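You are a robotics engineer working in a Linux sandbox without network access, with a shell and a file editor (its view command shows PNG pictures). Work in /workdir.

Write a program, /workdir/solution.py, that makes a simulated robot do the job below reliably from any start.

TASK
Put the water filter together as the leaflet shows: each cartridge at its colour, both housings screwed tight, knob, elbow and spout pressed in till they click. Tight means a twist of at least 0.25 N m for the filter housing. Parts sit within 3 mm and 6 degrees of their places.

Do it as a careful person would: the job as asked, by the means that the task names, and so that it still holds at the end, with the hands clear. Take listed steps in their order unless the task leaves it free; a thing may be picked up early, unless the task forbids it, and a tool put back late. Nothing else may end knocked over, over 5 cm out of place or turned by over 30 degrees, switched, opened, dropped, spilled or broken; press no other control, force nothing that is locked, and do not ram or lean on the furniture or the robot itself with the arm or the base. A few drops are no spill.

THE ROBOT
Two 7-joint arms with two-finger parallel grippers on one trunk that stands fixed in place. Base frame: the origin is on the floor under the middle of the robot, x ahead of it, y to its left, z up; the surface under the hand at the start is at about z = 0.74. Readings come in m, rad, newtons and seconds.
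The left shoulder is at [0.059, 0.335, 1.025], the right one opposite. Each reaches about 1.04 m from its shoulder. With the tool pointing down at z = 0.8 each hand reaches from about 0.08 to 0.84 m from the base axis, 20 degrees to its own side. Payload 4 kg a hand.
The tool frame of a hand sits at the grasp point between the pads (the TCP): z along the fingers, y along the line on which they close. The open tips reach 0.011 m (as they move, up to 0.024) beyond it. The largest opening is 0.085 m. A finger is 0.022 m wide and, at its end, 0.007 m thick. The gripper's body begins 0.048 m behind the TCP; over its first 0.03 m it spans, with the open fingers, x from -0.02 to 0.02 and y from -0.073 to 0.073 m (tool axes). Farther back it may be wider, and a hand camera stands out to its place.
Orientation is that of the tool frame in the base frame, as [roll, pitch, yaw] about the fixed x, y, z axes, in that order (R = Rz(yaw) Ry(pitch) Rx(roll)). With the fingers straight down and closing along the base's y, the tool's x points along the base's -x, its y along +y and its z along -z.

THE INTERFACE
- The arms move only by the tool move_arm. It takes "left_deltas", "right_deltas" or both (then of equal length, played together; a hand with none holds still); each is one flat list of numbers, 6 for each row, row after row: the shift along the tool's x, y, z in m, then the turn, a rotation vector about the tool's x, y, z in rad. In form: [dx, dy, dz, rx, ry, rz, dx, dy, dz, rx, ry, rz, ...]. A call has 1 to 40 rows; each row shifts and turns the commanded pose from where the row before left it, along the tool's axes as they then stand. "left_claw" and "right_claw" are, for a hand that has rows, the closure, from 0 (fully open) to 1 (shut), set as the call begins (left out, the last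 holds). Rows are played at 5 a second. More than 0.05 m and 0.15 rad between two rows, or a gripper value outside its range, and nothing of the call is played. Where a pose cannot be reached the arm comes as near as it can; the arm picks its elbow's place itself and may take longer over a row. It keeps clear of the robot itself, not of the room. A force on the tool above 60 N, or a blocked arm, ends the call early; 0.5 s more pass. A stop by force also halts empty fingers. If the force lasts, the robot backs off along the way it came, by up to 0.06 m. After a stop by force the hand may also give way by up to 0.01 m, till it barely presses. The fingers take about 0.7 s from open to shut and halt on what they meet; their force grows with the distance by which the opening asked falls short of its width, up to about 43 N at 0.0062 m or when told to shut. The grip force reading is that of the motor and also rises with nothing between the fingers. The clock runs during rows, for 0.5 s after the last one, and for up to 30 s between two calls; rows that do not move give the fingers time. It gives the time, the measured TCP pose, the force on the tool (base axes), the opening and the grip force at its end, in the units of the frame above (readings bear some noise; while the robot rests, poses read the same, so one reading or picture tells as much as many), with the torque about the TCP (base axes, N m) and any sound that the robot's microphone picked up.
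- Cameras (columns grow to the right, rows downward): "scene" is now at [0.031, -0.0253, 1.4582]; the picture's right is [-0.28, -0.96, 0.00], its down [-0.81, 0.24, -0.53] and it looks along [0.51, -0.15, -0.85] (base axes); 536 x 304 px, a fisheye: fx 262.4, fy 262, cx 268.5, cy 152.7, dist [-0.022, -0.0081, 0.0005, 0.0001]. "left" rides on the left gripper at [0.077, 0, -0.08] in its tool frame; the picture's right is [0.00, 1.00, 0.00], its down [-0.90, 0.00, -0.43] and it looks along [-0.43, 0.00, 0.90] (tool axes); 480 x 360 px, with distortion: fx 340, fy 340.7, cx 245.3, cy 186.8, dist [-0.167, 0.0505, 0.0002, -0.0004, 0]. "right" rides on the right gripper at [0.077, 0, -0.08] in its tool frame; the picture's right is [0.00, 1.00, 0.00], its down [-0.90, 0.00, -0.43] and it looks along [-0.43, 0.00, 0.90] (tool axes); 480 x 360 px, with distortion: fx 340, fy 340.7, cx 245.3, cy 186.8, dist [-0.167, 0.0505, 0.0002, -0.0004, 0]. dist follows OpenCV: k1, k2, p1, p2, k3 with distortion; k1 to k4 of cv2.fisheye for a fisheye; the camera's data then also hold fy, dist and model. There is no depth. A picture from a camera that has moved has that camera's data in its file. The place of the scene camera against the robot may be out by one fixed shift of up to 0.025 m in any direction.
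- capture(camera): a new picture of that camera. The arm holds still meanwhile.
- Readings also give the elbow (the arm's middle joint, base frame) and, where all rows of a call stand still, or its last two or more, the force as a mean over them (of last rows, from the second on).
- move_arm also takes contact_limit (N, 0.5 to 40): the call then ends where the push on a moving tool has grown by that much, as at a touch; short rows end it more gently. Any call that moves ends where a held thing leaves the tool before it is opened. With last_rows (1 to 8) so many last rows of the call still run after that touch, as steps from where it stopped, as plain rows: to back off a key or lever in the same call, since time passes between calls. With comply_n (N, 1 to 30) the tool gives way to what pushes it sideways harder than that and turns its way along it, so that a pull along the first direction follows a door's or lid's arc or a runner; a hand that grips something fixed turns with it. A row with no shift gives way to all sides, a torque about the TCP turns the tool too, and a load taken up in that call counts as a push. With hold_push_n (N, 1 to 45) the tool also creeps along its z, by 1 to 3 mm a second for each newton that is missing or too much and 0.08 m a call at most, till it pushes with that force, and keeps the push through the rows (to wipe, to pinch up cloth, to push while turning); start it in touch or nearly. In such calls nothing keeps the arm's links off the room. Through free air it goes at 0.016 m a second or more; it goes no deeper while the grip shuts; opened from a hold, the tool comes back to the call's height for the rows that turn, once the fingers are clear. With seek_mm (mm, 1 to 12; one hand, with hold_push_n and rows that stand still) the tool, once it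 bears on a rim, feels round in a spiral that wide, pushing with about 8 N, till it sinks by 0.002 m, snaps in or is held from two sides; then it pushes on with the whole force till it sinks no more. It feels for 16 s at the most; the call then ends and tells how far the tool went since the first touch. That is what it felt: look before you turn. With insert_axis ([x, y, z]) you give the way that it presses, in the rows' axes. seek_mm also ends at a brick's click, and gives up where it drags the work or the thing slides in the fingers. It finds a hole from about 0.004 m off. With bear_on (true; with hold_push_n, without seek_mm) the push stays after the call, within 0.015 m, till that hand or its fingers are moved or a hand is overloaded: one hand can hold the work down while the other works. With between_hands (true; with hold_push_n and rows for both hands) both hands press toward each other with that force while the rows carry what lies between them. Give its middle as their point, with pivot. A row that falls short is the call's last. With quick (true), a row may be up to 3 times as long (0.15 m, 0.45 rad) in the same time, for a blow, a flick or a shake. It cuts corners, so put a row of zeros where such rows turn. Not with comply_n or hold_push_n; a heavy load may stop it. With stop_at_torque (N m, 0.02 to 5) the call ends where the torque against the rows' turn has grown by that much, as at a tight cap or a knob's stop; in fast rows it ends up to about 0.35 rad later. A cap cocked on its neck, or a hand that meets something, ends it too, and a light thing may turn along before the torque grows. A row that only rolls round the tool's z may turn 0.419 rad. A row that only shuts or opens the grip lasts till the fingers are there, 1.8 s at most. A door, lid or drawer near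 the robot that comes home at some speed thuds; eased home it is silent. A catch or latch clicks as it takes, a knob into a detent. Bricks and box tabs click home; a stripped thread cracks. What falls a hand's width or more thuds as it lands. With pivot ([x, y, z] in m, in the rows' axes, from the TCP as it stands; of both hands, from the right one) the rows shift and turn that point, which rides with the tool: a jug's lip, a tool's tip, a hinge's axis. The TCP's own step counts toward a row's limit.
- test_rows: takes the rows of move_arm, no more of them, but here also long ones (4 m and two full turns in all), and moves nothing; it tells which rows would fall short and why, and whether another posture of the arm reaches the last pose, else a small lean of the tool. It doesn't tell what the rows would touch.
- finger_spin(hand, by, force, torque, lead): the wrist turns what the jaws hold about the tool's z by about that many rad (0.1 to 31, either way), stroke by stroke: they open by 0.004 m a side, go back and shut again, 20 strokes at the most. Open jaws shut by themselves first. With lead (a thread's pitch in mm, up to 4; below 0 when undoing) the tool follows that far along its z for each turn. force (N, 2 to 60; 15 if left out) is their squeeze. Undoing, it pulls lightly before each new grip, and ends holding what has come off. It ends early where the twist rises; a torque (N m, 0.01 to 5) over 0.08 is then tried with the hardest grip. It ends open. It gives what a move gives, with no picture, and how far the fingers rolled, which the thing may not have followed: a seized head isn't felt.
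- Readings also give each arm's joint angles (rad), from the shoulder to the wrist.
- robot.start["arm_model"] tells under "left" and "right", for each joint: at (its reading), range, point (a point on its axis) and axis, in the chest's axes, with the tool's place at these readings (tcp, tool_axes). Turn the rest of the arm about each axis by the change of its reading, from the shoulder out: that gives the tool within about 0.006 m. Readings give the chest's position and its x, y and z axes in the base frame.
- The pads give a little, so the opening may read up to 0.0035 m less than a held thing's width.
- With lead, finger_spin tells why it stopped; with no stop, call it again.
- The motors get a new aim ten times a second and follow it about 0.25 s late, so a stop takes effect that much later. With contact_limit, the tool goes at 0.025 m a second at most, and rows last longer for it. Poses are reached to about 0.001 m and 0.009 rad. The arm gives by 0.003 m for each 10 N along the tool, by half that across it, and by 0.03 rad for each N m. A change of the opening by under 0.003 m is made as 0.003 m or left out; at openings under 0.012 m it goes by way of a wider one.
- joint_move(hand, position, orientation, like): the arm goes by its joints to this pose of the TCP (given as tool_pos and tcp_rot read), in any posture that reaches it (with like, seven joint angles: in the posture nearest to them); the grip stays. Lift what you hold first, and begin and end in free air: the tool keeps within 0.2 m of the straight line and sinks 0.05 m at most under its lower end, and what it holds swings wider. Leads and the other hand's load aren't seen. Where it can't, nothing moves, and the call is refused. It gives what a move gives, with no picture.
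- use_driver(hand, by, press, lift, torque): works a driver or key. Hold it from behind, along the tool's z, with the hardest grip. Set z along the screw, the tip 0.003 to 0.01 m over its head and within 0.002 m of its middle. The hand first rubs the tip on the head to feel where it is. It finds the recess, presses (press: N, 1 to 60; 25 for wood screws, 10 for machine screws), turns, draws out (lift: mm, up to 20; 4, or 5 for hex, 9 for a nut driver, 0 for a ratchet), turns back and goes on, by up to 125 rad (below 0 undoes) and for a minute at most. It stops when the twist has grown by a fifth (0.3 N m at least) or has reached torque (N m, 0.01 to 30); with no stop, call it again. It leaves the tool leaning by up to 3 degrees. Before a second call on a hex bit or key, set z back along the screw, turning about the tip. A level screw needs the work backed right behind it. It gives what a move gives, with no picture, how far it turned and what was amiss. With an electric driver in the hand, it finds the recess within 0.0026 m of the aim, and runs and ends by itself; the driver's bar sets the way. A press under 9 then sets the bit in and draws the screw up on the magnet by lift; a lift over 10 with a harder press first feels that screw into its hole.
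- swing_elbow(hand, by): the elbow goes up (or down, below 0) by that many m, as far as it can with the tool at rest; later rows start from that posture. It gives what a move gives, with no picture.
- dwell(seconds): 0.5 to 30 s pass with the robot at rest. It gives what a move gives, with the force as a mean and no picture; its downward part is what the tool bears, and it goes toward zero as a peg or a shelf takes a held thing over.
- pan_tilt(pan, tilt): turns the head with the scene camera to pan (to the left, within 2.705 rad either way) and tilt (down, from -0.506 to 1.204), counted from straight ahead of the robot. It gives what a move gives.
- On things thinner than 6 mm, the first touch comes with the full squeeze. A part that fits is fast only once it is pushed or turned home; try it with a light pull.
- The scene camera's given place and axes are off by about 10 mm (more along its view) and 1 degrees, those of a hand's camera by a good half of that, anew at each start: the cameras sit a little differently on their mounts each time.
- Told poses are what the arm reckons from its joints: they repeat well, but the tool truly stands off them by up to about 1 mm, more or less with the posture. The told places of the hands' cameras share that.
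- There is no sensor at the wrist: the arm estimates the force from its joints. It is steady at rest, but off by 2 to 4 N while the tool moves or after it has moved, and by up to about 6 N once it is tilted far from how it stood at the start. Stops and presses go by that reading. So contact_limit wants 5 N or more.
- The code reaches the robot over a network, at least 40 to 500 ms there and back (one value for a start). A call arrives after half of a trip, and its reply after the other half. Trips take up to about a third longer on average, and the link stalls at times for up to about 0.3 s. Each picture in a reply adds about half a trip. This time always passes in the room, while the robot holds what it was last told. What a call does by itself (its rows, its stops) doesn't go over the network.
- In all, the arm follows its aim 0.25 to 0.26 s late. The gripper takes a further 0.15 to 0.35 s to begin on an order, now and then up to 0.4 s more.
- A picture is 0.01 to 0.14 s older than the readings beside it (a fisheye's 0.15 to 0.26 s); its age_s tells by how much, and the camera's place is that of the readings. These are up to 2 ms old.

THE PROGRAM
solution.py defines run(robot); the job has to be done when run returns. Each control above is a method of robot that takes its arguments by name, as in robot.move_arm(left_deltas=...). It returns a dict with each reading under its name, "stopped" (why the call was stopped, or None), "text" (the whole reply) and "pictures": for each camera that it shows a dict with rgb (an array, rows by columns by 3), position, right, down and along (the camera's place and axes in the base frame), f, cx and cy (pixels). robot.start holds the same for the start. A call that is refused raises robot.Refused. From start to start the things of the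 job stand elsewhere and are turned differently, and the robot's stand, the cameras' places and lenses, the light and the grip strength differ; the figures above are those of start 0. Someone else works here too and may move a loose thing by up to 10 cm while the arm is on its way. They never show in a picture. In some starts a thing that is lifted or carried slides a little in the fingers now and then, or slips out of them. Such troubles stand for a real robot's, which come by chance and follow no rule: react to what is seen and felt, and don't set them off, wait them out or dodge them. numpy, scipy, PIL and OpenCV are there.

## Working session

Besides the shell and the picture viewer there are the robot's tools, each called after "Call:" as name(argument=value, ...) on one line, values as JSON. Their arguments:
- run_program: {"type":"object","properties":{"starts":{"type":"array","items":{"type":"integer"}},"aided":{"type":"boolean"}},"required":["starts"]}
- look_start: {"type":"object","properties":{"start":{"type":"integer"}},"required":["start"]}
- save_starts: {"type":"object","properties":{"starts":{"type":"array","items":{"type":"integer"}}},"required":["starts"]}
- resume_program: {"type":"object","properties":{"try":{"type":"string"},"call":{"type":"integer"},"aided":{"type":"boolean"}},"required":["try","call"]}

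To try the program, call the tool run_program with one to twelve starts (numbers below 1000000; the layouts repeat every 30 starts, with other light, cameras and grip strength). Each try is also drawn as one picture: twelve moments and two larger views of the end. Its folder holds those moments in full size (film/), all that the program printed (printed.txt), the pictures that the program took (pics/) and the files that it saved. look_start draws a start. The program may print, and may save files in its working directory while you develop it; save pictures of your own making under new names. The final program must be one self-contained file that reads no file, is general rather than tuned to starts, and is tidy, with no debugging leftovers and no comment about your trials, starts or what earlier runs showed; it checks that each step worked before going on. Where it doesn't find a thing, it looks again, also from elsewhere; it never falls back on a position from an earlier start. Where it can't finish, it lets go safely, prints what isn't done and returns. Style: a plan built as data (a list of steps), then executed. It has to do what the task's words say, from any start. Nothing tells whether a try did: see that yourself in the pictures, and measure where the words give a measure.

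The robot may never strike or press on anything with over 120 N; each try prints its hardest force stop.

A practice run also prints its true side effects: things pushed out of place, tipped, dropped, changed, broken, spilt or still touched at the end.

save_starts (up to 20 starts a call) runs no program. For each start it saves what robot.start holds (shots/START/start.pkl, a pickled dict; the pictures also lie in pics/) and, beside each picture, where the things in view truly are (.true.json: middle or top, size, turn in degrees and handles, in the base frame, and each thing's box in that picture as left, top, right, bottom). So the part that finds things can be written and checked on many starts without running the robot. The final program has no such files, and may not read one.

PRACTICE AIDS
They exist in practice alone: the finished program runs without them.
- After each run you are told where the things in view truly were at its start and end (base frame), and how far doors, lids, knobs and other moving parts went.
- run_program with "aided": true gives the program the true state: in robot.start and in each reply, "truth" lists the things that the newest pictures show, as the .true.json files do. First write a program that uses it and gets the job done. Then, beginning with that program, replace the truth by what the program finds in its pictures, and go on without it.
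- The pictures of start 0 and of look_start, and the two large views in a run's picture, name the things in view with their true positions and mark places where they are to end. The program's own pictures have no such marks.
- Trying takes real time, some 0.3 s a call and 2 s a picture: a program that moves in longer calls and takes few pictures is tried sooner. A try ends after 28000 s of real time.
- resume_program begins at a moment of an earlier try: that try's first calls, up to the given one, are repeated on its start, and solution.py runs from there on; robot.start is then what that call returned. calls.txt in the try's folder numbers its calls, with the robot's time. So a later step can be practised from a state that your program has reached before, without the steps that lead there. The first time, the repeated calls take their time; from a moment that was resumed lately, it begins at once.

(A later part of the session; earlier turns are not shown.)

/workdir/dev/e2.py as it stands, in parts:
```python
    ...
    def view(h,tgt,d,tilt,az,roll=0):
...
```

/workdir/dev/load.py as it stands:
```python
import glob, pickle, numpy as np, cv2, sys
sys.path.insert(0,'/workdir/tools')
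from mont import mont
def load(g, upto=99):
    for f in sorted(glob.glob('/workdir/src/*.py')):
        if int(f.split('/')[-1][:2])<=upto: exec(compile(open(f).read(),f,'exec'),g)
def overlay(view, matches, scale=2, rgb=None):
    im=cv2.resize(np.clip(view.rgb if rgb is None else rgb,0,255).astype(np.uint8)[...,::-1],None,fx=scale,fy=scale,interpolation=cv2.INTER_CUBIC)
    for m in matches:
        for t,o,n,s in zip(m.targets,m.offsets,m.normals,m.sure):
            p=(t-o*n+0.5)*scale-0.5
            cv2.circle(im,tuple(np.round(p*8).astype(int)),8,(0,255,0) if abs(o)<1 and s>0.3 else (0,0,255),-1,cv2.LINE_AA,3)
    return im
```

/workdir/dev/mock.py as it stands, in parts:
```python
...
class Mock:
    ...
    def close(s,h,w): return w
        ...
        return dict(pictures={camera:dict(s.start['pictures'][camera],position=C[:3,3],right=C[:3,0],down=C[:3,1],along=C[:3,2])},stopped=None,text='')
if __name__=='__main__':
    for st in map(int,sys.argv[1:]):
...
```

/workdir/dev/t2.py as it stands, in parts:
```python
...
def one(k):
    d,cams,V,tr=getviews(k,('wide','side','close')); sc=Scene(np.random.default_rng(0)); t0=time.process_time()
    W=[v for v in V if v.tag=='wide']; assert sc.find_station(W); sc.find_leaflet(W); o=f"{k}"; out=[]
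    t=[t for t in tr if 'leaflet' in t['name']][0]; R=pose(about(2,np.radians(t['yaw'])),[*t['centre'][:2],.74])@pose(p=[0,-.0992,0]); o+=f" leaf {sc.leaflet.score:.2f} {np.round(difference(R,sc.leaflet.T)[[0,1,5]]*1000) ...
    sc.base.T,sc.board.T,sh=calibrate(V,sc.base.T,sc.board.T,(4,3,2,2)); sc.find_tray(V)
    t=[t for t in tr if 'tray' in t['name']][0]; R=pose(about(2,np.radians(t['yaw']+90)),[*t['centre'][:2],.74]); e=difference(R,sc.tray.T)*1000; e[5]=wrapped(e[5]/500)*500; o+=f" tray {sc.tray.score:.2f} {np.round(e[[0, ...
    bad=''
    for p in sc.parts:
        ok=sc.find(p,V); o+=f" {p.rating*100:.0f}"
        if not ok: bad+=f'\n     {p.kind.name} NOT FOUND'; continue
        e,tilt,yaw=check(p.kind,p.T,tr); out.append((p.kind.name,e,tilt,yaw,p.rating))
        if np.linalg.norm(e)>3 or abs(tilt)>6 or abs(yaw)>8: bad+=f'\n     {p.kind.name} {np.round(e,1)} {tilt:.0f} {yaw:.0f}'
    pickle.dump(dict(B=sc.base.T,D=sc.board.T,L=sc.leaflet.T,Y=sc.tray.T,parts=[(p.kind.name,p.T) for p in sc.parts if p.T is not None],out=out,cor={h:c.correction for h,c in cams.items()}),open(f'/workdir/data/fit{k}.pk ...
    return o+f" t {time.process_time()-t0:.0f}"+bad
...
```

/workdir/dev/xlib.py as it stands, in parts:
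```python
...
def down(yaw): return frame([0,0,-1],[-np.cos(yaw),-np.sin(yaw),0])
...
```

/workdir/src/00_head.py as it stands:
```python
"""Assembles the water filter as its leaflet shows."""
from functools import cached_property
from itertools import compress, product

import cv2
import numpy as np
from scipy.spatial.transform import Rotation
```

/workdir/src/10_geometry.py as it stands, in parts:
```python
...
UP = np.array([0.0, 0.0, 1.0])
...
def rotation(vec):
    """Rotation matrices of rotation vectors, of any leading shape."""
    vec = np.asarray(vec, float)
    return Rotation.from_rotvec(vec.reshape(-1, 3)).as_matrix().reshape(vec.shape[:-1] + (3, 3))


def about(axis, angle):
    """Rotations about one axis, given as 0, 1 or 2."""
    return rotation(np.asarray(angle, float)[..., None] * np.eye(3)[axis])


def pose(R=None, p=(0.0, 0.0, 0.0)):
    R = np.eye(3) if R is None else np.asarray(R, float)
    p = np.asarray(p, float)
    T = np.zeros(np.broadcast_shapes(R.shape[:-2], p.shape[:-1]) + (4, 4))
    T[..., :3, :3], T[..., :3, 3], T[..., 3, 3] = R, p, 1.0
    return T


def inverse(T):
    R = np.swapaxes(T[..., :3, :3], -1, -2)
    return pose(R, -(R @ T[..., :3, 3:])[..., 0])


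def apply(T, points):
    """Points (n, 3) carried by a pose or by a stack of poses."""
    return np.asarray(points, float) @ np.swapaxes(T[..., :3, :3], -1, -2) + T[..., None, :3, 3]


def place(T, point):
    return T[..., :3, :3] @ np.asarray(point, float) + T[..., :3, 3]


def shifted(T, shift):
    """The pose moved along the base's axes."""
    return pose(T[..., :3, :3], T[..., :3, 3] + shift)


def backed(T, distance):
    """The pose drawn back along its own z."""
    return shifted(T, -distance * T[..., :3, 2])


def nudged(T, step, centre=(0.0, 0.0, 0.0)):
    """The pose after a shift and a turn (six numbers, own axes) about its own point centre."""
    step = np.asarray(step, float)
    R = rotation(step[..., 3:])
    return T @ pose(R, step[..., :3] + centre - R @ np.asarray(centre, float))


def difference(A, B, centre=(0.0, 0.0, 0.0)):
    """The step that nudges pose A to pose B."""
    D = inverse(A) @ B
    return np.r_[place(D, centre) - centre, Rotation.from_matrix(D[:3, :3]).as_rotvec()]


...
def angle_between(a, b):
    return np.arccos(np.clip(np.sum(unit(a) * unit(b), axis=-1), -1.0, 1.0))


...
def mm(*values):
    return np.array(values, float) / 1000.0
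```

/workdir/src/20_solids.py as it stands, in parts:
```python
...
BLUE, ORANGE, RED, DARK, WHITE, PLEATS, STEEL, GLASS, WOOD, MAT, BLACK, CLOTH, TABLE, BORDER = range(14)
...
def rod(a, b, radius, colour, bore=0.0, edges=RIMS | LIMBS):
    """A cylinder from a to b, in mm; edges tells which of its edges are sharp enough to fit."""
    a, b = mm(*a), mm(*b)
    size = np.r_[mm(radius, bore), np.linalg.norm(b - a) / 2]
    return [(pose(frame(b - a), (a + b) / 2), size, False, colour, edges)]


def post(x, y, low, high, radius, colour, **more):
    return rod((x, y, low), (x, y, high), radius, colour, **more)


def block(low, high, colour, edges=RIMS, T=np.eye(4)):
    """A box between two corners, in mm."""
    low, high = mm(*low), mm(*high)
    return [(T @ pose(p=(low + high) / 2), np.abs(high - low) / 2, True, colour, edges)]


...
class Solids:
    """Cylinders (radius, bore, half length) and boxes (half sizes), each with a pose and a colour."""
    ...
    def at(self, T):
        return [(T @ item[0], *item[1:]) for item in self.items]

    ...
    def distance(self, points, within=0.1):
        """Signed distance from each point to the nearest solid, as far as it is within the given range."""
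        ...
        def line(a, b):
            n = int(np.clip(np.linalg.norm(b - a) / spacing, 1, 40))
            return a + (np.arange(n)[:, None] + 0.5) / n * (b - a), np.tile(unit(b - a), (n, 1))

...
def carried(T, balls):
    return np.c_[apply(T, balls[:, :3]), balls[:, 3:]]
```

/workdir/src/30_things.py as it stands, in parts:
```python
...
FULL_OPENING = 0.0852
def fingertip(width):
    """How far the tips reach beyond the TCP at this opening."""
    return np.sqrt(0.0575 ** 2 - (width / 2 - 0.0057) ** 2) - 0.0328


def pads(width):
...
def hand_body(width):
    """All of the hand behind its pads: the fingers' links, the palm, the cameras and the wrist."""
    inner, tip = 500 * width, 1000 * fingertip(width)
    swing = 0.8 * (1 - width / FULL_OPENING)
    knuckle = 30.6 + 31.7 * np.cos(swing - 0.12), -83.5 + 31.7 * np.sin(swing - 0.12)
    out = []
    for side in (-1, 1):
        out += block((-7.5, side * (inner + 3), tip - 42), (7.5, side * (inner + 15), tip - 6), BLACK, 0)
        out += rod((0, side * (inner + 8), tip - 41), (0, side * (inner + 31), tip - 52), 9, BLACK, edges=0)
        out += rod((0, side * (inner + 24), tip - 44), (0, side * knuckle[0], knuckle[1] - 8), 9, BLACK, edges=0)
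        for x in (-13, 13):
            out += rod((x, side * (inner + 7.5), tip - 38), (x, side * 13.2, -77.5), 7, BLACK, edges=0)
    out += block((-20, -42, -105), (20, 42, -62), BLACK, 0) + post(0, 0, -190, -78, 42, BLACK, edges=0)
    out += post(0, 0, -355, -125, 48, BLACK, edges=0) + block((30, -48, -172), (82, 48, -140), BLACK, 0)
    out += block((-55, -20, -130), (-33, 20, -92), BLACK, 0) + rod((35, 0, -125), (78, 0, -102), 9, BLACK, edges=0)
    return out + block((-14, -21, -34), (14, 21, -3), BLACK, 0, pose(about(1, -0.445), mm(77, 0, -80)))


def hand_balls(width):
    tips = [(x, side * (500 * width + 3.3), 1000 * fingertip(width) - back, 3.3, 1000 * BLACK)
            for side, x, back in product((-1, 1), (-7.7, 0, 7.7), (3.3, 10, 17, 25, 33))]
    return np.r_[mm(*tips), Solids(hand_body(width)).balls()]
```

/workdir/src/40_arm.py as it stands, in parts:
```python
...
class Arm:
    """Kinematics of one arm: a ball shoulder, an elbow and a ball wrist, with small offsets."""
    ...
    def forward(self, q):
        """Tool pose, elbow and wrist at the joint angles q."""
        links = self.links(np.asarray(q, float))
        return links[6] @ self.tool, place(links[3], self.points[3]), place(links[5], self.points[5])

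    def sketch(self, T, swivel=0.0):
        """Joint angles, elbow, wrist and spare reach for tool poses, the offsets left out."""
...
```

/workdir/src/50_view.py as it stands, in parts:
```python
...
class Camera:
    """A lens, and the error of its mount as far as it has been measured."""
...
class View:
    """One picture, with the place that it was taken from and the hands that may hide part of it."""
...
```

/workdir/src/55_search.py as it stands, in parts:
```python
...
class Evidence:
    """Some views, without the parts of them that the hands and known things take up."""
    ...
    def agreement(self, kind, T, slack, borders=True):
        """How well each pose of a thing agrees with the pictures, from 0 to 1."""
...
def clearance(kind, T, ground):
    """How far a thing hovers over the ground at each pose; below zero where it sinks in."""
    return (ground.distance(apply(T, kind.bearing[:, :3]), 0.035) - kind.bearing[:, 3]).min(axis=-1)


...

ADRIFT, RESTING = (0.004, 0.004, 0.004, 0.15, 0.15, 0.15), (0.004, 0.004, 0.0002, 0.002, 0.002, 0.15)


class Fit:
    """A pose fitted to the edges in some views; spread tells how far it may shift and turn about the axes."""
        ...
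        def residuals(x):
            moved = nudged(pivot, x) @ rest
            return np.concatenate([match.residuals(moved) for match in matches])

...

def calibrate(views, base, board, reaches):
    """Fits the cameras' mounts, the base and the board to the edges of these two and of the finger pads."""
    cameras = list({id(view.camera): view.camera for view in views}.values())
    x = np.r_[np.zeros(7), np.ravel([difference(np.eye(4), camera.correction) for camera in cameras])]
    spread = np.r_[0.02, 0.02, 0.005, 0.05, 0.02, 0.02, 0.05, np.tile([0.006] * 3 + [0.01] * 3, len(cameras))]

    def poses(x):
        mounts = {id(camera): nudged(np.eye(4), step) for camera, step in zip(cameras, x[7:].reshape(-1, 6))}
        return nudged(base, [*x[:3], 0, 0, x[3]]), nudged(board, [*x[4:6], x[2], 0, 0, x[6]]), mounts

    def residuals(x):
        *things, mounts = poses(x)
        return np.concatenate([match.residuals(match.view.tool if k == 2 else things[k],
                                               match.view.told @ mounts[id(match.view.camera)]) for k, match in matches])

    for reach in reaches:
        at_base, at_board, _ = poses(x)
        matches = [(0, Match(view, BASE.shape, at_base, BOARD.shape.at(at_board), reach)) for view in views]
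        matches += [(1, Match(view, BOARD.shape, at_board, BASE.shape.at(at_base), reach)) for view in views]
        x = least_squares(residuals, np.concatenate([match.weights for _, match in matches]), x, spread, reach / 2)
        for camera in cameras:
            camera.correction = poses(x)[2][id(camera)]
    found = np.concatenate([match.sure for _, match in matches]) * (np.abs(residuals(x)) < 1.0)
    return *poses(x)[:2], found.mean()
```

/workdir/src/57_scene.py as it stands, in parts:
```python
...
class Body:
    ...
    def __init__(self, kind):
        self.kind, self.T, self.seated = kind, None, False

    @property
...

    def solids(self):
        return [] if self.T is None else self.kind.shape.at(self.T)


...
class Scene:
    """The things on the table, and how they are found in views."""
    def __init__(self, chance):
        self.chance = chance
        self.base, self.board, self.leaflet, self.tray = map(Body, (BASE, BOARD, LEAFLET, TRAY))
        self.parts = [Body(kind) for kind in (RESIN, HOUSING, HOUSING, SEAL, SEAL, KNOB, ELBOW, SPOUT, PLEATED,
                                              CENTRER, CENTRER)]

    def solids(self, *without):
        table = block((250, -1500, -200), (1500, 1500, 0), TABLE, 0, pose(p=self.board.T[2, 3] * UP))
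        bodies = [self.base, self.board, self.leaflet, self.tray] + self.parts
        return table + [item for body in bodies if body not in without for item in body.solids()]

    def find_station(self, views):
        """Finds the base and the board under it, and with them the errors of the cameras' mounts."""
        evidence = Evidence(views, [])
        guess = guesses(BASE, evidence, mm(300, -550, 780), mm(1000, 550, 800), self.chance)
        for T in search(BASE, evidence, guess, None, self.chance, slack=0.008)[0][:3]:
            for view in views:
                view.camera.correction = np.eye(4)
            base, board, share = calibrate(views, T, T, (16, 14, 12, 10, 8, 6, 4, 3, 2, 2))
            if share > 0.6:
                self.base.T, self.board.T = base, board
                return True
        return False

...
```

View /workdir/v/a.png

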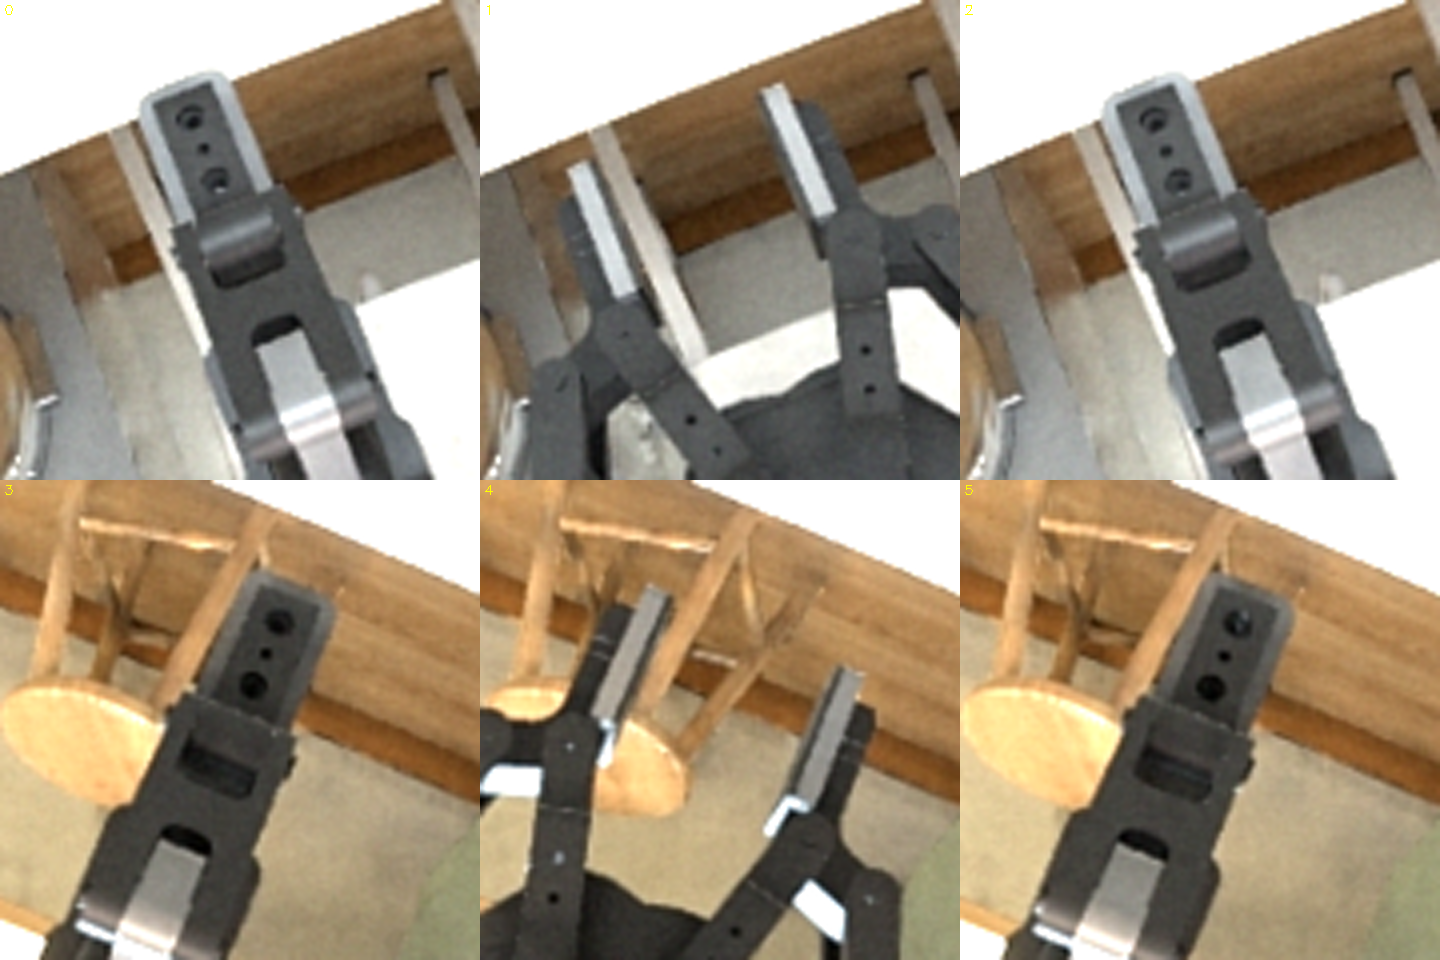

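```bash
cd /workdir
python3 - <<'E'
import re
def sub(f,a,b):
    s=open(f).read(); assert s.count(a)==1,(f,a,s.count(a)); open(f,'w').write(s.replace(a,b))
sub('src/00_head.py','from functools','from collections import namedtuple\nfrom copy import copy\nfrom functools')
sub('src/30_things.py','side * (inner + 15), tip - 6)','side * (inner + 13), tip - 6)')
sub('src/30_things.py','''def hand_balls(width):
    tips = [(x, side * (500 * width + 3.3), 1000 * fingertip(width) - back, 3.3, 1000 * BLACK)
            for side, x, back in product((-1, 1), (-7.7, 0, 7.7), (3.3, 10, 17, 25, 33))]
    return np.r_[mm(*tips), Solids(hand_body(width)).balls()]
''','''def pad_balls(width):
    return mm(*((x, side * (500 * width + 3.3), 1000 * fingertip(width) - back, 3.3, 1000 * BLACK)
                for side, x, back in product((-1, 1), (-6.7, 0, 6.7), (3.3, 10, 17, 25, 33))))


def hand_balls(width):
    return np.r_[pad_balls(width), Solids(hand_body(width)).balls()]


def hand_solids(T, width):
    return Solids(pads(width) + hand_body(width)).at(T)
''')
sub('src/55_search.py','''def calibrate(views, base, board, reaches):
    """Fits the cameras' mounts, the base and the board to the edges of these two and of the finger pads."""''','''def follow(kind, T, views, others, spread, chance, axes=None):
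    """The best of the fits from a pose and from those poses round it that agree best with the views."""
    pivot = pose(axes, place(T, kind.middle))
    guess = nudged(pivot, chance.normal(size=(1500, 6)) * spread) @ inverse(pivot) @ T
    score = Evidence(views, []).agreement(kind, guess, 0.0015)
    starts = [(T, (12, 9, 6, 4, 3, 2))] + [(t, (5, 4, 3, 2, 2)) for t in (T, *guess[np.argsort(-score)[:2]])]
    return max((Fit(kind, t, views, others, spread, reaches, axes) for t, reaches in starts), key=lambda fit: fit.share)


def calibrate(views, base, board, reaches):
    """Fits the cameras' mounts, the base and the board to the edges of these two."""''')
sub('src/55_search.py','''match.residuals(match.view.tool if k == 2 else things[k],
                                               match.view.told @ mounts[id(match.view.camera)]) for k, match in matches])''','''match.residuals(things[k], match.view.told @ mounts[id(match.view.camera)])
                               for k, match in matches])''')
sub('src/57_scene.py','''        self.kind, self.T, self.seated = kind, None, False
''','''        self.kind, self.T, self.last_seen = kind, None, None
''')
sub('src/57_scene.py','''    def solids(self):
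        return [] if self.T''','''    def lose(self):
        self.T, self.last_seen = None, self.middle

    def solids(self):
        return [] if self.T''')
sub('src/57_scene.py','(BASE, BOARD, LEAFLET, TRAY))','(copy(BASE), BOARD, LEAFLET, TRAY))')
sub('src/57_scene.py','''        table = block((250, -1500, -200), (1500, 1500, 0), TABLE, 0, pose(p=self.board.T[2, 3] * UP))
''','''        height = TABLE_HEIGHT if self.board.T is None else self.board.T[2, 3]
        table = block((250, -1500, -200), (1500, 1500, 0), TABLE, 0, pose(p=height * UP))
''')
sub('src/57_scene.py','''    def find_station(self, views):''','''    def join(self, part, seat):
        """Makes a part one with the base."""
        self.parts.remove(part)
        self.base.kind.shape = Solids(self.base.kind.shape.items + part.kind.shape.at(seat))

    def track_base(self, views):
        """Follows the base, which may slide on its board; tells whether it is still about there."""
        fit = follow(self.base.kind, self.base.T, views, self.solids(self.base, self.tray), SLIDING, self.chance)
        if fit.share > 0.3:
            self.base.T = fit.T
        return fit.share > 0.3

    def anchor(self, view, point):
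        """Corrects a view's place by what it shows of the base round a point."""
        whole = self.base.kind.shape
        near = np.linalg.norm(apply(self.base.T, whole.T[:, :3, 3]) - point, axis=1) < 0.105
        piece = copy(self.base.kind)
        piece.shape, piece.middle = Solids(compress(whole.items, near)), place(inverse(self.base.T), point)
        others = self.solids(self.base, self.tray) + list(compress(self.base.solids(), ~near))
        fit = Fit(piece, self.base.T, [view], others, (0.001,) * 3 + (0.002,) * 3, (4, 3, 2, 2))
        view.told = self.base.T @ inverse(fit.T) @ view.told

    def track(self, part, views, spread, axes=None):
        """Follows a part that is expected within spread of where it was; tells whether it is there."""
        fit = follow(part.kind, part.T, views, self.solids(part, self.tray), spread, self.chance, axes)
        if fit.share > 0.3:
            part.T = fit.T
        return fit.share > 0.3

    def find_station(self, views):''')
sub('src/55_search.py','''(0.004, 0.004, 0.0002, 0.002, 0.002, 0.15)
''','''(0.004, 0.004, 0.0002, 0.002, 0.002, 0.15)
SLIDING, HELD = (0.002, 0.002, 0.0002, 0.0005, 0.0005, 0.01), (0.003, 0.0015, 0.003, 0.04, 0.1, 0.06)
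''')
E
cat > src/60_motion.py <<'E'
# ---------------------------------------------------------------- motion

SWIVELS = (0.0, 0.45, 0.9)
TRUNK = post(0, 0, 0, 1200, 200, BLACK) + post(0, 0, 1200, 1580, 130, BLACK)


class Mishap(Exception):
    """Something did not go as planned; the step has to be taken up anew."""


def tool_pose(reading, side):
    return pose(Rotation.from_euler("xyz", reading[side + "_tcp_rot"]).as_matrix(), reading[side + "_tool_pos"])


class Hand:
    """One arm with its gripper and camera.

    While it holds a part, grip is the tool's pose in that part's frame with the jaws' widths.
    Its refuge is a free pose that it can return to along a straight line.
    """

    def __init__(self, robot, side, readings):
        start = robot.start
        self.robot, self.side, self.readings = robot, side, readings
        self.arm = Arm(start["arm_model"][side], pose(np.transpose(start["chest axes"]), start["chest position"]))
        self.outward = np.sign(self.arm.shoulder[1])
        self.camera = Camera(start["pictures"][side])
        self.mount = inverse(self.T) @ View(self.camera, start["pictures"][side]).told
        self.part = self.grip = self.refuge = None

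    @property
    def T(self):
        return tool_pose(self.readings, self.side)

    @property
    def q(self):
        return np.array(self.readings[self.side + "_joint angles"])

    @property
    def width(self):
        return float(np.clip(self.readings[self.side + "_gripper_width"], 0.0, FULL_OPENING))

    @property
    def force(self):
        return np.array(self.readings[self.side + "_wrist_force"])

    @property
    def torque(self):
        return np.array(self.readings[self.side + "_ft_torque"])

    def solids(self):
        """The hand and its arm, as something that hides things and stands in the other arm's way."""
        _, elbow, wrist = self.arm.forward(self.q)
        links = rod(1000 * self.arm.shoulder, 1000 * elbow, 55, BLACK) + rod(1000 * elbow, 1000 * wrist, 50, BLACK)
        return hand_solids(self.T, self.width) + links

    def balls(self):
        """Balls, in the tool's frame, that fill the hand and what it holds."""
        own = hand_balls(self.width)
        return own if self.part is None else np.r_[own, carried(inverse(self.grip.T), self.part.kind.balls)]

    # Planning.

    def gaps(self, T, elbow, wrist, balls, obstacles):
        """The room round each of the hand's balls and along the arm, for a stack of postures."""
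        along = np.array([0.0, 0.2, 0.4, 0.6, 0.8, 1.0])[:, None]
        links = elbow[..., None, :] + along * (wrist - elbow)[..., None, :]
        small = balls[:, 3] < 0.015
        return np.concatenate([obstacles.distance(apply(T, balls[small, :3]), 0.05) - balls[small, 3],
                               obstacles.distance(apply(T, balls[~small, :3])) - balls[~small, 3] - 0.003,
                               obstacles.distance(links) - 0.06], axis=-1)

    def postures(self, paths):
        """For straight paths of tool poses (n, k, 4, 4): the cost of the best posture, its joints, elbow and wrist."""
        q, elbow, wrist, spare = (np.array(a) for a in zip(*(self.arm.sketch(paths, self.outward * swivel)
                                                             for swivel in SWIVELS)))
        margin = np.minimum(self.arm.margin(q), np.abs(q[..., 5]) - 0.1).min(axis=-1)
        spare, jump = spare.min(axis=-1), np.abs(np.diff(q, axis=-2, prepend=q[..., :1, :])).max(axis=(-1, -2))
        cost = (np.maximum(0.6 - margin, 0) + 15 * np.maximum(0.04 - spare, 0) + 0.1 * jump
                + 0.04 * np.abs(q[..., 0, :] - self.q).max(axis=-1) + 0.1 * np.abs(np.array(SWIVELS) - 0.4)[:, None])
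        cost[(margin < 0.15) | (spare < 0.008) | (jump > 1.2)] = np.inf
        pick = cost.argmin(axis=0), np.arange(len(paths))
        return cost[pick], q[pick], elbow[pick], wrist[pick]

    def rate(self, path, balls, obstacles, room=0.0007):
        """A cost for each of n paths, given as a list of stacks (n, 4, 4); endless where one cannot be followed."""
        paths = np.stack(path, axis=1)
        cost, _, elbow, wrist = self.postures(paths)
        usable = np.flatnonzero(np.isfinite(cost))
        for chunk in np.array_split(usable, len(usable) // 150 + 1):
            gaps = self.gaps(paths[chunk], elbow[chunk], wrist[chunk], balls, obstacles).min(axis=1)
            crowding = np.sum(np.maximum(1 - (gaps - room) / 0.007, 0) ** 2, axis=1)
            cost[chunk] += np.where(gaps.min(axis=1, initial=1.0) > room, 0.25 * np.sqrt(crowding), np.inf)
        return cost

    def route(self, goal, obstacles, chance):
        """Joint angles to pass on a free way to the goal, found by growing a tree from either end."""
        balls = self.balls()

        def room(q):
            return self.gaps(*self.arm.forward(q), balls, obstacles).min(axis=-1)

        def free(a, b):
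            q = np.linspace(a, b, int(np.linalg.norm((b - a) * [6, 6, 5, 5, 3, 3, 1]) / 0.1) + 3)
            from_ends = np.linalg.norm(q[:, None] - ends, axis=2)
            return np.all(room(q) > np.minimum(0.022, (end_room - 0.002 + 0.04 * from_ends).min(axis=1)))

        ends = np.array([self.q, goal])
        end_room = room(ends)
        trees = [[[q]] for q in ends]
        way = list(ends) if free(*ends) else None
        for turn in range(400):
            if way:
                break
            own, other = trees[turn % 2], trees[1 - turn % 2]
            stem = own[chance.integers(len(own)) if chance.random() < 0.5 else 0]
            aim = stem[-1] + chance.random() * (ends[1 - turn % 2] - stem[-1]) * chance.random()
            aim += chance.normal(size=7) * chance.uniform(0.05, 0.4) * [0.5, 0.5, 0.5, 0.7, 1, 1, 1]
            aim = np.clip(aim, self.arm.low + 0.15, self.arm.high - 0.15)
            if self.arm.sketch(self.arm.forward(aim)[0])[3] > 0.01 and free(stem[-1], aim):
                own.append(stem + [aim])
                nearest = min(other, key=lambda branch: np.linalg.norm(branch[-1] - aim))
                if free(aim, nearest[-1]):
                    way = (own[-1] + nearest[::-1])[::1 if turn % 2 == 0 else -1]
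        if not way:
            raise Mishap(f"no free way for the {self.side} hand")
        for k in range(len(way) - 2, 0, -1):
            if free(way[k - 1], way[k + 1]):
                del way[k]
        return way[1:]

    # Moving.

    def call(self, control, **arguments):
        reply = getattr(self.robot, control)(**arguments)
        self.readings.update(reply)
        part = self.part
        if part:
            part.T = self.T @ inverse(self.grip.T)
            if self.width < self.grip.width - 0.0045:
                self.part = None
                part.lose()
                raise Mishap(f"the {part.kind.name} slipped out of the fingers")
        return reply

    def rows(self, rows, **options):
        return self.call("move_arm", **{self.side + "_deltas": np.ravel(rows).tolist()}, **options)

    def swing(self, q, splits=4):
        """Goes straight through the joints' space, in legs that keep the tool near a straight line."""
        tools = self.arm.forward(np.linspace(self.q, q, 11))[0]
        track, T = tools[:, :3, 3], tools[-1]
        bow = np.linalg.norm(track - np.linspace(track[0], track[-1], 11), axis=1).max()
        if bow < 0.12 and track[:, 2].min() > min(track[0, 2], track[-1, 2]) - 0.03 or not splits:
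            try:
                reply = self.call("joint_move", hand=self.side, position=T[:3, 3].tolist(), like=list(map(float, q)),
                                  orientation=Rotation.from_matrix(T[:3, :3]).as_euler("xyz").tolist())
            except self.robot.Refused:
                reply = None if splits else self.play(tools[1:], 0.03)
            if reply and reply["stopped"]:
                raise Mishap(f"the {self.side} arm was stopped: {reply['stopped']}")
            if reply:
                return
        self.swing((self.q + q) / 2, splits - 1)
        self.swing(q, splits - 1)

    def play(self, poses, step, turn=0.14, **options):
        """Moves the tool through these poses along straight lines, in rows no longer than step and turn."""
        rows, A = [], self.T
        for B in poses:
            shift, spin = np.split(difference(A, B), 2)
            n = int(max(np.linalg.norm(shift) / step, np.linalg.norm(spin) / turn)) + 1
            rows += [np.r_[shift @ rotation(spin * k / n) / n, spin / n] for k in range(n)]
            A = B
        for first in range(0, len(rows), 40):
            reply = self.rows(rows[first:first + 40], **options)
            if reply["stopped"]:
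                break
        return reply

    def slide(self, T, within=0.002, step=0.03):
        """Moves straight to a pose through free air, and makes up for what is missing."""
        for _ in range(3):
            reply = self.play([T], step)
            if reply["stopped"]:
                raise Mishap(f"the {self.side} arm was stopped: {reply['stopped']}")
            error = np.linalg.norm(difference(self.T, T) * [1, 1, 1, 0.05, 0.05, 0.05])
            if error < within:
                return
        if error > 0.005:
            raise Mishap(f"the {self.side} hand fell short of its aim")

    def feel(self, *poses, step=0.005, force=8.0):
        """Moves through poses till something is touched; returns how far short of the last one that was."""
        self.play(poses, step, contact_limit=force)
        return np.linalg.norm(self.T[:3, 3] - poses[-1][:3, 3])

    def seek(self):
        """Feels round in a small spiral for the way down."""
        self.rows(np.zeros((6, 6)), hold_push_n=9.0, seek_mm=3.5, insert_axis=(-self.T[2, :3]).tolist())

    def push(self, most):
        """Presses straight down, ever harder, till something clicks, and eases off; tells whether it clicked."""
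        aim, rest, clicked = self.T, self.force, False
        for _ in range(20):
            load = self.force - rest
            if clicked or load[2] > most:
                break
            shift = np.r_[0.0001 * load[:2], -0.0015]
            reply = self.rows(np.r_[shift @ aim[:3, :3], 0, 0, 0])
            clicked, aim = "snap" in str(reply.get("heard")), shifted(aim, shift)
            if reply["stopped"]:
                return clicked
        self.rows(np.r_[difference(aim, self.T)[:3], 0, 0, 0])
        return clicked

    def jaws(self, width):
        self.rows(np.zeros(6), **{self.side + "_claw": float(np.clip(1 - width / FULL_OPENING, 0, 1))})
E
cat > src/62_grips.py <<'E'
# ---------------------------------------------------------------- ways to hold and to fit the parts

SPINS = pose(about(2, np.arange(24) * np.pi / 12))
Grip = namedtuple("Grip", "T width opening")

# The pads, width apart, pinch the part's axis at this height and this depth from their tips (mm).
# The tool leans from the axis by each of the tilts (degrees), about the line on which the jaws close.
Hold = namedtuple("Hold", "width height depth tilts cost aside", defaults=(0.0, 0.0))


def room_in(solids, poses, balls):
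    """The least room between some solids and a set of balls, for each pose of these."""
    return (solids.distance(apply(poses, balls[:, :3]), 0.06) - balls[:, 3]).min(axis=-1)


class Grips:
    """Tool poses in a part's frame: a row for each way to hold it and, if it is round, a column for each turn."""

    def __init__(self, kind, holds, gaps=(12, 5)):
        rows = []
        for hold, gap in product(holds, gaps):
            width, opening = mm(hold.width, hold.width + 2 * gap)
            tilts = np.radians(sorted({side * tilt for tilt in hold.tilts for side in (-1, 1)} - {-180}))
            R = about(1, tilts) @ about(0, np.pi)
            pinch = mm(0, hold.aside, hold.height) + 0.0053 * np.abs(np.sin(tilts))[:, None] * UP
            T = SPINS @ pose(R, pinch - (fingertip(width) - hold.depth / 1000) * R[:, :, 2])[:, None]
            T = T if kind.round else T.reshape(-1, 1, 4, 4)
            body = hand_balls(width)[len(pad_balls(width)):]
            fits = room_in(kind.shape, T[:, 0], pad_balls(width)) > -0.0007
            fits &= room_in(kind.shape, T[:, 0], body) > 0.002
            for back in (0.0, 0.012, 0.03) if gap else ():
                fits &= room_in(kind.shape, backed(T[:, 0], back), hand_balls(opening)) > 0.003
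            rows += [(t, (width, opening), hold.cost + 0.3 * (gap < gaps[0])) for t in T[fits]]
        self.T, self.jaws, self.cost = map(np.array, zip(*rows))

    def __getitem__(self, index):
        return Grip(self.T[index], *self.jaws[index[0]])


class Fitting:
    """How a kind of part goes to its seat; heights in mm above the seat.

    It meets a guide at each of its entries, counts as in once it has sunk so far, and is let go at rest by opening
    the jaws by release. Where it clicks, the grip may push it with that force, and the fingertips press on its top.
    """

    def __init__(self, kind, holds, entries, sunk, rest=0, release=10, push=0, top=None, gaps=(12, 5), room=0.7):
        self.kind, self.holds, self.gaps, self.push, self.top = kind, holds, gaps, push, top
        self.entries, (self.sunk, self.rest, self.release, self.room) = mm(*entries), mm(sunk, rest, release, room)

    @cached_property
    def grips(self):
        return Grips(self.kind, self.holds, self.gaps)

    def way_in(self, tool):
        """The way of a tool that has this pose when its part is seated: down from above, and back."""
        resting = shifted(tool, self.rest * UP)
        return [shifted(tool, (self.entries[0] + 0.04) * UP), shifted(tool, self.entries[-1] * UP), resting,
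                backed(resting, 0.03), backed(resting, 0.075)]

    def way_out(self, tool):
        """The way of a tool that grips a part at this pose: in along the fingers, and up."""
        return [backed(tool, 0.1), backed(tool, 0.035), tool, shifted(tool, max(self.entries[0] + 0.03, 0.09) * UP)]


UPRIGHT, SIDEWAYS = (0, 10, 20, 30), (45, 60, 75, 90)
CARTRIDGE_HOLDS = [Hold(33.6, 66, 14, UPRIGHT)] + [Hold(33.6, height, 13, SIDEWAYS) for height in (22, 42, 60)]
FITTINGS = {fitting.kind: fitting for fitting in (
    Fitting(SEAL, [Hold(6.5, 6.7, 5.7, UPRIGHT, aside=aside) for aside in (-22.3, 22.3)], (14,), 17, rest=14, release=5,
            gaps=(7.5,), room=-3),
    Fitting(PLEATED, CARTRIDGE_HOLDS, (18,), 6),
    Fitting(RESIN, CARTRIDGE_HOLDS, (18,), 6),
    Fitting(CENTRER, [Hold(41.8, 7, 5.7, UPRIGHT)], (10,), 4),
    Fitting(HOUSING, [Hold(48.5, 90, 14, UPRIGHT)] + [Hold(48.5, height, 16, SIDEWAYS) for height in (42, 62, 82)],
            (102, 10), 8.2, rest=6),
    Fitting(KNOB, [Hold(24.8, 10, 5.7, UPRIGHT), Hold(24.8, 5, 10, (45, 60, 90, 120, 150, 180), 0.3)], (13,), 6,
            push=26, top=18),
    Fitting(ELBOW, [Hold(17.2, 23, 5.7, (*UPRIGHT, 45)), Hold(14.6, 36.5, 5.7, (*UPRIGHT, 45, 60), 0.1),
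                    Hold(17.2, 14, 6.5, (60, 75, 90, 105, 120)), Hold(9.2, 1, 5.7, (135, 160, 180), 0.5)], (14,), 9,
            push=26, top=42.5),
    Fitting(SPOUT, [Hold(7.8, 36, 7, (20, 30, 40, 50, 60, 75)), Hold(7.8, 65, 3.5, (60, 90, 120), 0.8),
                    Hold(7.8, 85, 8, (0, 15), 1.2)], (14,), 9, push=50))}


def rated(hand, tools, jaws, way, obstacles, steepest, room=0.0007):
    """Costs of tool poses (n, m, 4, 4) with the way that each stands for; jaws are each row's shut and open width."""
    tilt = angle_between(tools[..., :3, 2], -UP)
    cost = np.full(tilt.shape, np.inf)
    for shut, opened in np.unique(jaws, axis=0):
        chosen = np.all(jaws == (shut, opened), axis=1)[:, None] & (tilt < steepest)
        if chosen.any():
            cost[chosen] = hand.rate(way(tools[chosen]), np.r_[pad_balls(shut), hand_balls(opened)], obstacles, room)
    return cost + 0.35 * tilt ** 2


def cheapest(cost):
    return np.unravel_index(cost.argmin(), cost.shape)


class Planner:
    """Chooses hands and grips that bring a part of some kind to its seat, at once or from hand to hand."""

    def __init__(self, hands, fitting, seat):
        self.hands, self.fitting, self.seat, self.grips = hands, fitting, seat, fitting.grips
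        self.seat_costs = {}

    def seating(self, hand, tools, widths, obstacles):
        jaws = np.c_[widths, widths + self.fitting.release]
        return rated(hand, self.seat @ tools, jaws, self.fitting.way_in, obstacles, 1.65, self.fitting.room)

    def best_seating(self, hand, grip, obstacles):
        """The cost and the tool's pose for seating a part that is held with this grip."""
        tools = (SPINS if self.fitting.kind.round else SPINS[:1]) @ grip.T
        cost = self.seating(hand, tools[None], np.array([grip.width]), obstacles)[0]
        return cost.min(), self.seat @ tools[cost.argmin()]

    def row_costs(self, hand, obstacles):
        """What it costs this hand to seat the part with each row of the grips."""
        if hand not in self.seat_costs:
            self.seat_costs[hand] = self.seating(hand, self.grips.T, self.grips.jaws[:, 0], obstacles).min(axis=1)
        return self.seat_costs[hand]

    def best_taking(self, taker, held, obstacles):
        """The cost and the grip with which a hand takes over a part that is held like this, and seats it."""
        loose = held.width + self.fitting.release
        giver = Solids(hand_solids(held.T, held.width) + hand_solids(backed(held.T, 0.003), loose))
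        costs = self.row_costs(taker, obstacles) + self.grips.cost + 1.5
        best = np.inf, None
        for row in np.argsort(costs):
            if costs[row] >= best[0]:
                break
            tools, balls = self.grips.T[row], np.r_[tuple(map(hand_balls, self.grips.jaws[row]))]
            room = room_in(giver, np.array([backed(tools, back) for back in (0.0, 0.015, 0.04)]), balls).min(axis=0)
            cost = costs[row] + np.where(room > 0.0025, 100 * np.maximum(0.01 - room, 0), np.inf)
            if cost.min() < best[0]:
                best = cost.min(), self.grips[row, cost.argmin()]
        return best

    def picking(self, hand, part, obstacles):
        """What it costs this hand to pick the part up with each of the grips."""
        tools = part.T @ self.grips.T
        cost = rated(hand, tools, self.grips.jaws, self.fitting.way_out, obstacles, 1.1)
        return cost + self.grips.cost[:, None] + 2 * tools[..., 2, 1] ** 2

    def best_pick(self, part, obstacles):
        """The cost, the hand and the grip of the best pick that leads to the seat."""
        picks = {hand: self.picking(hand, part, obstacles) for hand in self.hands}
        best = np.inf, None, None
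        for hand, cost in picks.items():
            total = cost + self.row_costs(hand, obstacles)[:, None]
            if total.min() < best[0]:
                best = total.min(), hand, self.grips[cheapest(total)]
        for (hand, cost), taker in zip(picks.items(), self.hands[::-1]):
            for row in np.argsort(cost.min(axis=1))[:10]:
                if cost[row].min() + self.row_costs(taker, obstacles).min() + 1.5 >= best[0]:
                    break
                grip = self.grips[row, cost[row].argmin()]
                total = cost[row].min() + self.best_taking(taker, grip, obstacles)[0]
                if total < best[0]:
                    best = total, hand, grip
        return best


E
cat > dev/t3.py <<'E'
# planner feasibility on the true layouts
from load import *
load(globals(),62)
from mock import Mock
import time
from multiprocessing import Pool
SEATS=[(SEAL,(-45,12,44)),(SEAL,(45,12,44)),(PLEATED,(-45,12,58)),(RESIN,(45,12,58)),(CENTRER,(-45,12,140)),(CENTRER,(45,12,140)),(HOUSING,(-45,12,48)),(HOUSING,(45,12,48)),(KNOB,(105,-28,50)),(ELBOW,(-105,12,46)),(SPOUT,(105,20,46))]
def scene_of(k):
    f=pickle.load(open(f'/workdir/data/fit{k}.pkl','rb')); sc=Scene(np.random.default_rng(0))
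    sc.base.T,sc.board.T,sc.leaflet.T,sc.tray.T=f['B'],f['D'],f['L'],f['Y']; left=list(f['parts'])
    for p in sc.parts:
        for i,(n,T) in enumerate(left):
            if n==p.kind.name: p.T=T; del left[i]; break
    return sc
def one(k):
    sc=scene_of(k); m=Mock(globals(),k); rd=dict(m.start); H=[Hand(m,s,rd) for s in('left','right')]; o=f'{k:2d}'; t0=time.process_time()
    for K,xyz in SEATS:
        seat=pose(p=mm(*xyz)); pl=Planner(H,FITTINGS[K],sc.base.T@seat); opts=[]
        for p in sc.parts:
            if p.kind is K and p.T is not None: opts.append((*pl.best_pick(p,Solids(TRUNK+sc.solids(p))),p))
        if not opts: o+=' |  --   '; continue
        c,h,g,p=min(opts,key=lambda x:x[0]); ob=Solids(TRUNK+sc.solids(p))
        if h is None: o+=f' | NONE {K.name[:4]}'
        else:
            d,T=pl.best_seating(h,g,ob); t,g2=pl.best_taking(H[1-H.index(h)],g,ob) if d>1.5 else (np.inf,0)
            if t<d: T=pl.best_seating(H[1-H.index(h)],g2,ob)[1]
            tl=lambda T:round(np.degrees(angle_between(T[:3,2],-UP)))
            o+=f" | {h.side[0]}{'>' if t<d else ''} {tl(p.T@g.T)}/{tl(T)} {c:.1f}"
        sc.join(p,seat)
    return o+f' t{time.process_time()-t0:.0f}'
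if __name__=='__main__':
    t=time.process_time()
    for K,f in FITTINGS.items(): print(K.name,f.grips.T.shape[:2],end='; ')
    print(time.process_time()-t)
    for o in Pool(2).imap(one,list(map(int,sys.argv[1:])) or range(30)): print(o,flush=True)
E
cd dev; export OMP_NUM_THREADS=1 OPENBLAS_NUM_THREADS=1; time python3 t3.py 0 3 8 2
```

```text
sealing ring (14, 24); pleated cartridge (62, 24); resin cartridge (62, 24); centring ring (14, 24); filter housing (50, 24); valve knob (36, 24); inlet elbow (844, 1); swan neck spout (474, 1); 1.084640342
 0 | l 20/20 0.8 | l 20/20 0.8 | l 11/10 0.1 | l 20/20 0.2 | l 10/10 0.7 | r 10/10 0.8 | r 10/90 1.8 | r 16/75 1.1 | r 5/30 0.4 | NONE inle | l 42/40 0.5 t16
 3 | r 20/20 0.8 | r 20/20 0.8 | r 0/0 0.2 | r 16/45 0.7 | r 10/10 0.6 | r 30/30 0.9 | l 20/20 0.8 | l 20/20 0.8 | l 10/10 0.4 | l> 12/60 3.4 | r 30/30 0.5 t19
 8 | l 20/20 0.7 | r 20/20 0.8 | l 20/20 0.2 | l 30/30 0.3 | l 20/20 0.7 | NONE cent | r 24/60 0.9 | r 16/75 1.0 | r 10/10 0.4 | NONE inle | r 41/40 0.9 t18
 2 | r 20/20 0.7 | r 20/20 0.8 | r 0/0 0.1 | r 10/10 0.1 | r 10/10 0.6 | r 20/20 0.7 | r 20/75 1.2 | l 22/60 0.7 | l 20/20 0.4 | NONE inle | r 30/30 0.4 t15
real	0m37.518s
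user	1m9.287s
sys	0m0.737s
```

```bash
cd /workdir; python3 - <<'E'
def sub(f,a,b):
    s=open(f).read(); assert s.count(a)==1,(f,a,s.count(a)); open(f,'w').write(s.replace(a,b))
f='src/62_grips.py'
sub(f,'''UPRIGHT, SIDEWAYS = (0, 10, 20, 30), (45, 60, 75, 90)
''','''def from_above(width, height, depth=5.7, aside=0.0):
    return [Hold(width, height, depth, (tilt,), 0.012 * tilt, aside) for tilt in (0, 10, 20, 30, 40)]


SIDEWAYS = 45, 60, 75, 90
''')
sub(f,'[Hold(33.6, 66, 14, UPRIGHT)]','from_above(33.6, 66, 14)')
sub(f,'[Hold(6.5, 6.7, 5.7, UPRIGHT, aside=aside) for aside in (-22.3, 22.3)]','from_above(6.5, 6.7, aside=-22.3) + from_above(6.5, 6.7, aside=22.3)')
sub(f,'[Hold(41.8, 7, 5.7, UPRIGHT)]','from_above(41.8, 7)')
sub(f,'[Hold(48.5, 90, 14, UPRIGHT)]','from_above(48.5, 90, 14)')
sub(f,'[Hold(24.8, 10, 5.7, UPRIGHT), Hold','from_above(24.8, 10) + [Hold')
sub(f,'''[Hold(17.2, 23, 5.7, (*UPRIGHT, 45)), Hold(14.6, 36.5, 5.7, (*UPRIGHT, 45, 60), 0.1),
                    Hold(17.2, 14''','''from_above(17.2, 23) + from_above(14.6, 36.5)
            + [Hold(17.2, 14''')
E
cat > dev/t4.py <<'E'
from t3 import *
def dbg(k,upto):
    sc=scene_of(k); m=Mock(globals(),k); rd=dict(m.start); H=[Hand(m,s,rd) for s in('left','right')]
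    for K,xyz in SEATS[:upto]:
        ps=[p for p in sc.parts if p.kind is K]; sc.join(ps[0],pose(p=mm(*xyz)))
    K,xyz=SEATS[upto]; pl=Planner(H,FITTINGS[K],sc.base.T@pose(p=mm(*xyz)))
    for p in sc.parts:
        if p.kind is not K or p.T is None: continue
        ob=Solids(TRUNK+sc.solids(p)); print(k,K.name,np.round(p.T[:3,3],3),'z',np.round(p.T[:3,2],2),'x',np.round(p.T[:3,0],2),'clear',clearance(K,p.T,ob),'seat',np.round(pl.seat[:3,3],3))
        def desc(G): return f"(z {np.round(G[:3,2],1)} y {np.round(G[:3,1],1)} pin {np.round(place(G,[0,0,.018])*1000)})"
        for h in H:
            pk=pl.picking(h,p,ob); rc=pl.row_costs(h,ob); print(' ',h.side,'picks',np.isfinite(pk).sum(),'seats',np.isfinite(rc).sum(),rc.min())
            for r in np.argsort(pk.min(1))[:4]:
                if np.isfinite(pk[r].min()): print('     pick',round(pk[r].min(),2),desc(pl.grips.T[r,pk[r].argmin()]),pl.best_taking(H[1-H.index(h)],pl.grips[r,pk[r].argmin()],ob)[0])
if __name__=='__main__':
  for a in sys.argv[1:]: dbg(*map(int,a.split(':')))
E
cd dev; export OMP_NUM_THREADS=1 OPENBLAS_NUM_THREADS=1; time python3 t4.py 0:9 8:9 2:9 8:4
```

```text
0 inlet elbow [ 0.565 -0.147  0.761] z [ 0.62 -0.78  0.01] x [0.76 0.61 0.22] clear 0.0008352267809212206 seat [0.673 0.115 0.787]
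  left picks 0 seats 124 0.07125608525454982
  right picks 0 seats 0 inf
8 inlet elbow [ 0.66  -0.226  0.761] z [-0.95 -0.32  0.01] x [ 0.32 -0.95  0.07] clear 0.001735442109405994 seat [0.723 0.066 0.787]
  left picks 0 seats 60 0.09294259404961107
  right picks 0 seats 0 inf
2 inlet elbow [0.783 0.056 0.766] z [ 0.74  0.61 -0.28] x [-0.38  0.72  0.58] clear 0.0006509115241467951 seat [ 0.628 -0.215  0.785]
  left picks 0 seats 0 inf
  right picks 0 seats 124 0.060485245493230984
8 centring ring [0.8   0.238 0.752] z [0. 0. 1.] x [ 0.77 -0.63  0.  ] clear 0.00041892762854695313 seat [0.723 0.006 0.881]
  left picks 114 seats 16 0.23413640674037645
     pick 0.74 (z [ 0.1  0.3 -0.9] y [ 1.  -0.3  0. ] pin [0. 0. 8.]) inf
     pick 0.82 (z [ 0.3  0.  -0.9] y [0. 1. 0.] pin [0. 0. 8.]) inf
     pick 0.83 (z [ 0.2  0.1 -1. ] y [ 0.5 -0.9  0. ] pin [0. 0. 7.]) inf
     pick 0.89 (z [ 0.   0.5 -0.9] y [ 1. -0.  0.] pin [0. 1. 9.]) inf
  right picks 0 seats 16 0.24142927805066172
8 centring ring [ 0.486 -0.109  0.74 ] z [0. 0. 1.] x [ 0.95 -0.32  0.  ] clear -0.0005377446152269841 seat [0.723 0.006 0.881]
  left picks 48 seats 16 0.23413640674037645
     pick 0.7 (z [ 0. -0. -1.] y [ 1.  -0.3  0. ] pin [ 0. -0.  6.]) inf
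     pick 1.13 (z [ 0. -0. -1.] y [ 0.7 -0.7  0. ] pin [ 0. -0.  6.]) inf
  right picks 48 seats 16 0.24142927805066172
     pick 0.69 (z [-0. -0. -1.] y [-0.9 -0.5  0. ] pin [-0. -0.  6.]) inf
     pick 1.12 (z [-0. -0. -1.] y [-0.9 -0.5  0. ] pin [-0. -0.  6.]) inf
real	0m11.139s
user	0m10.688s
sys	0m0.125s
```

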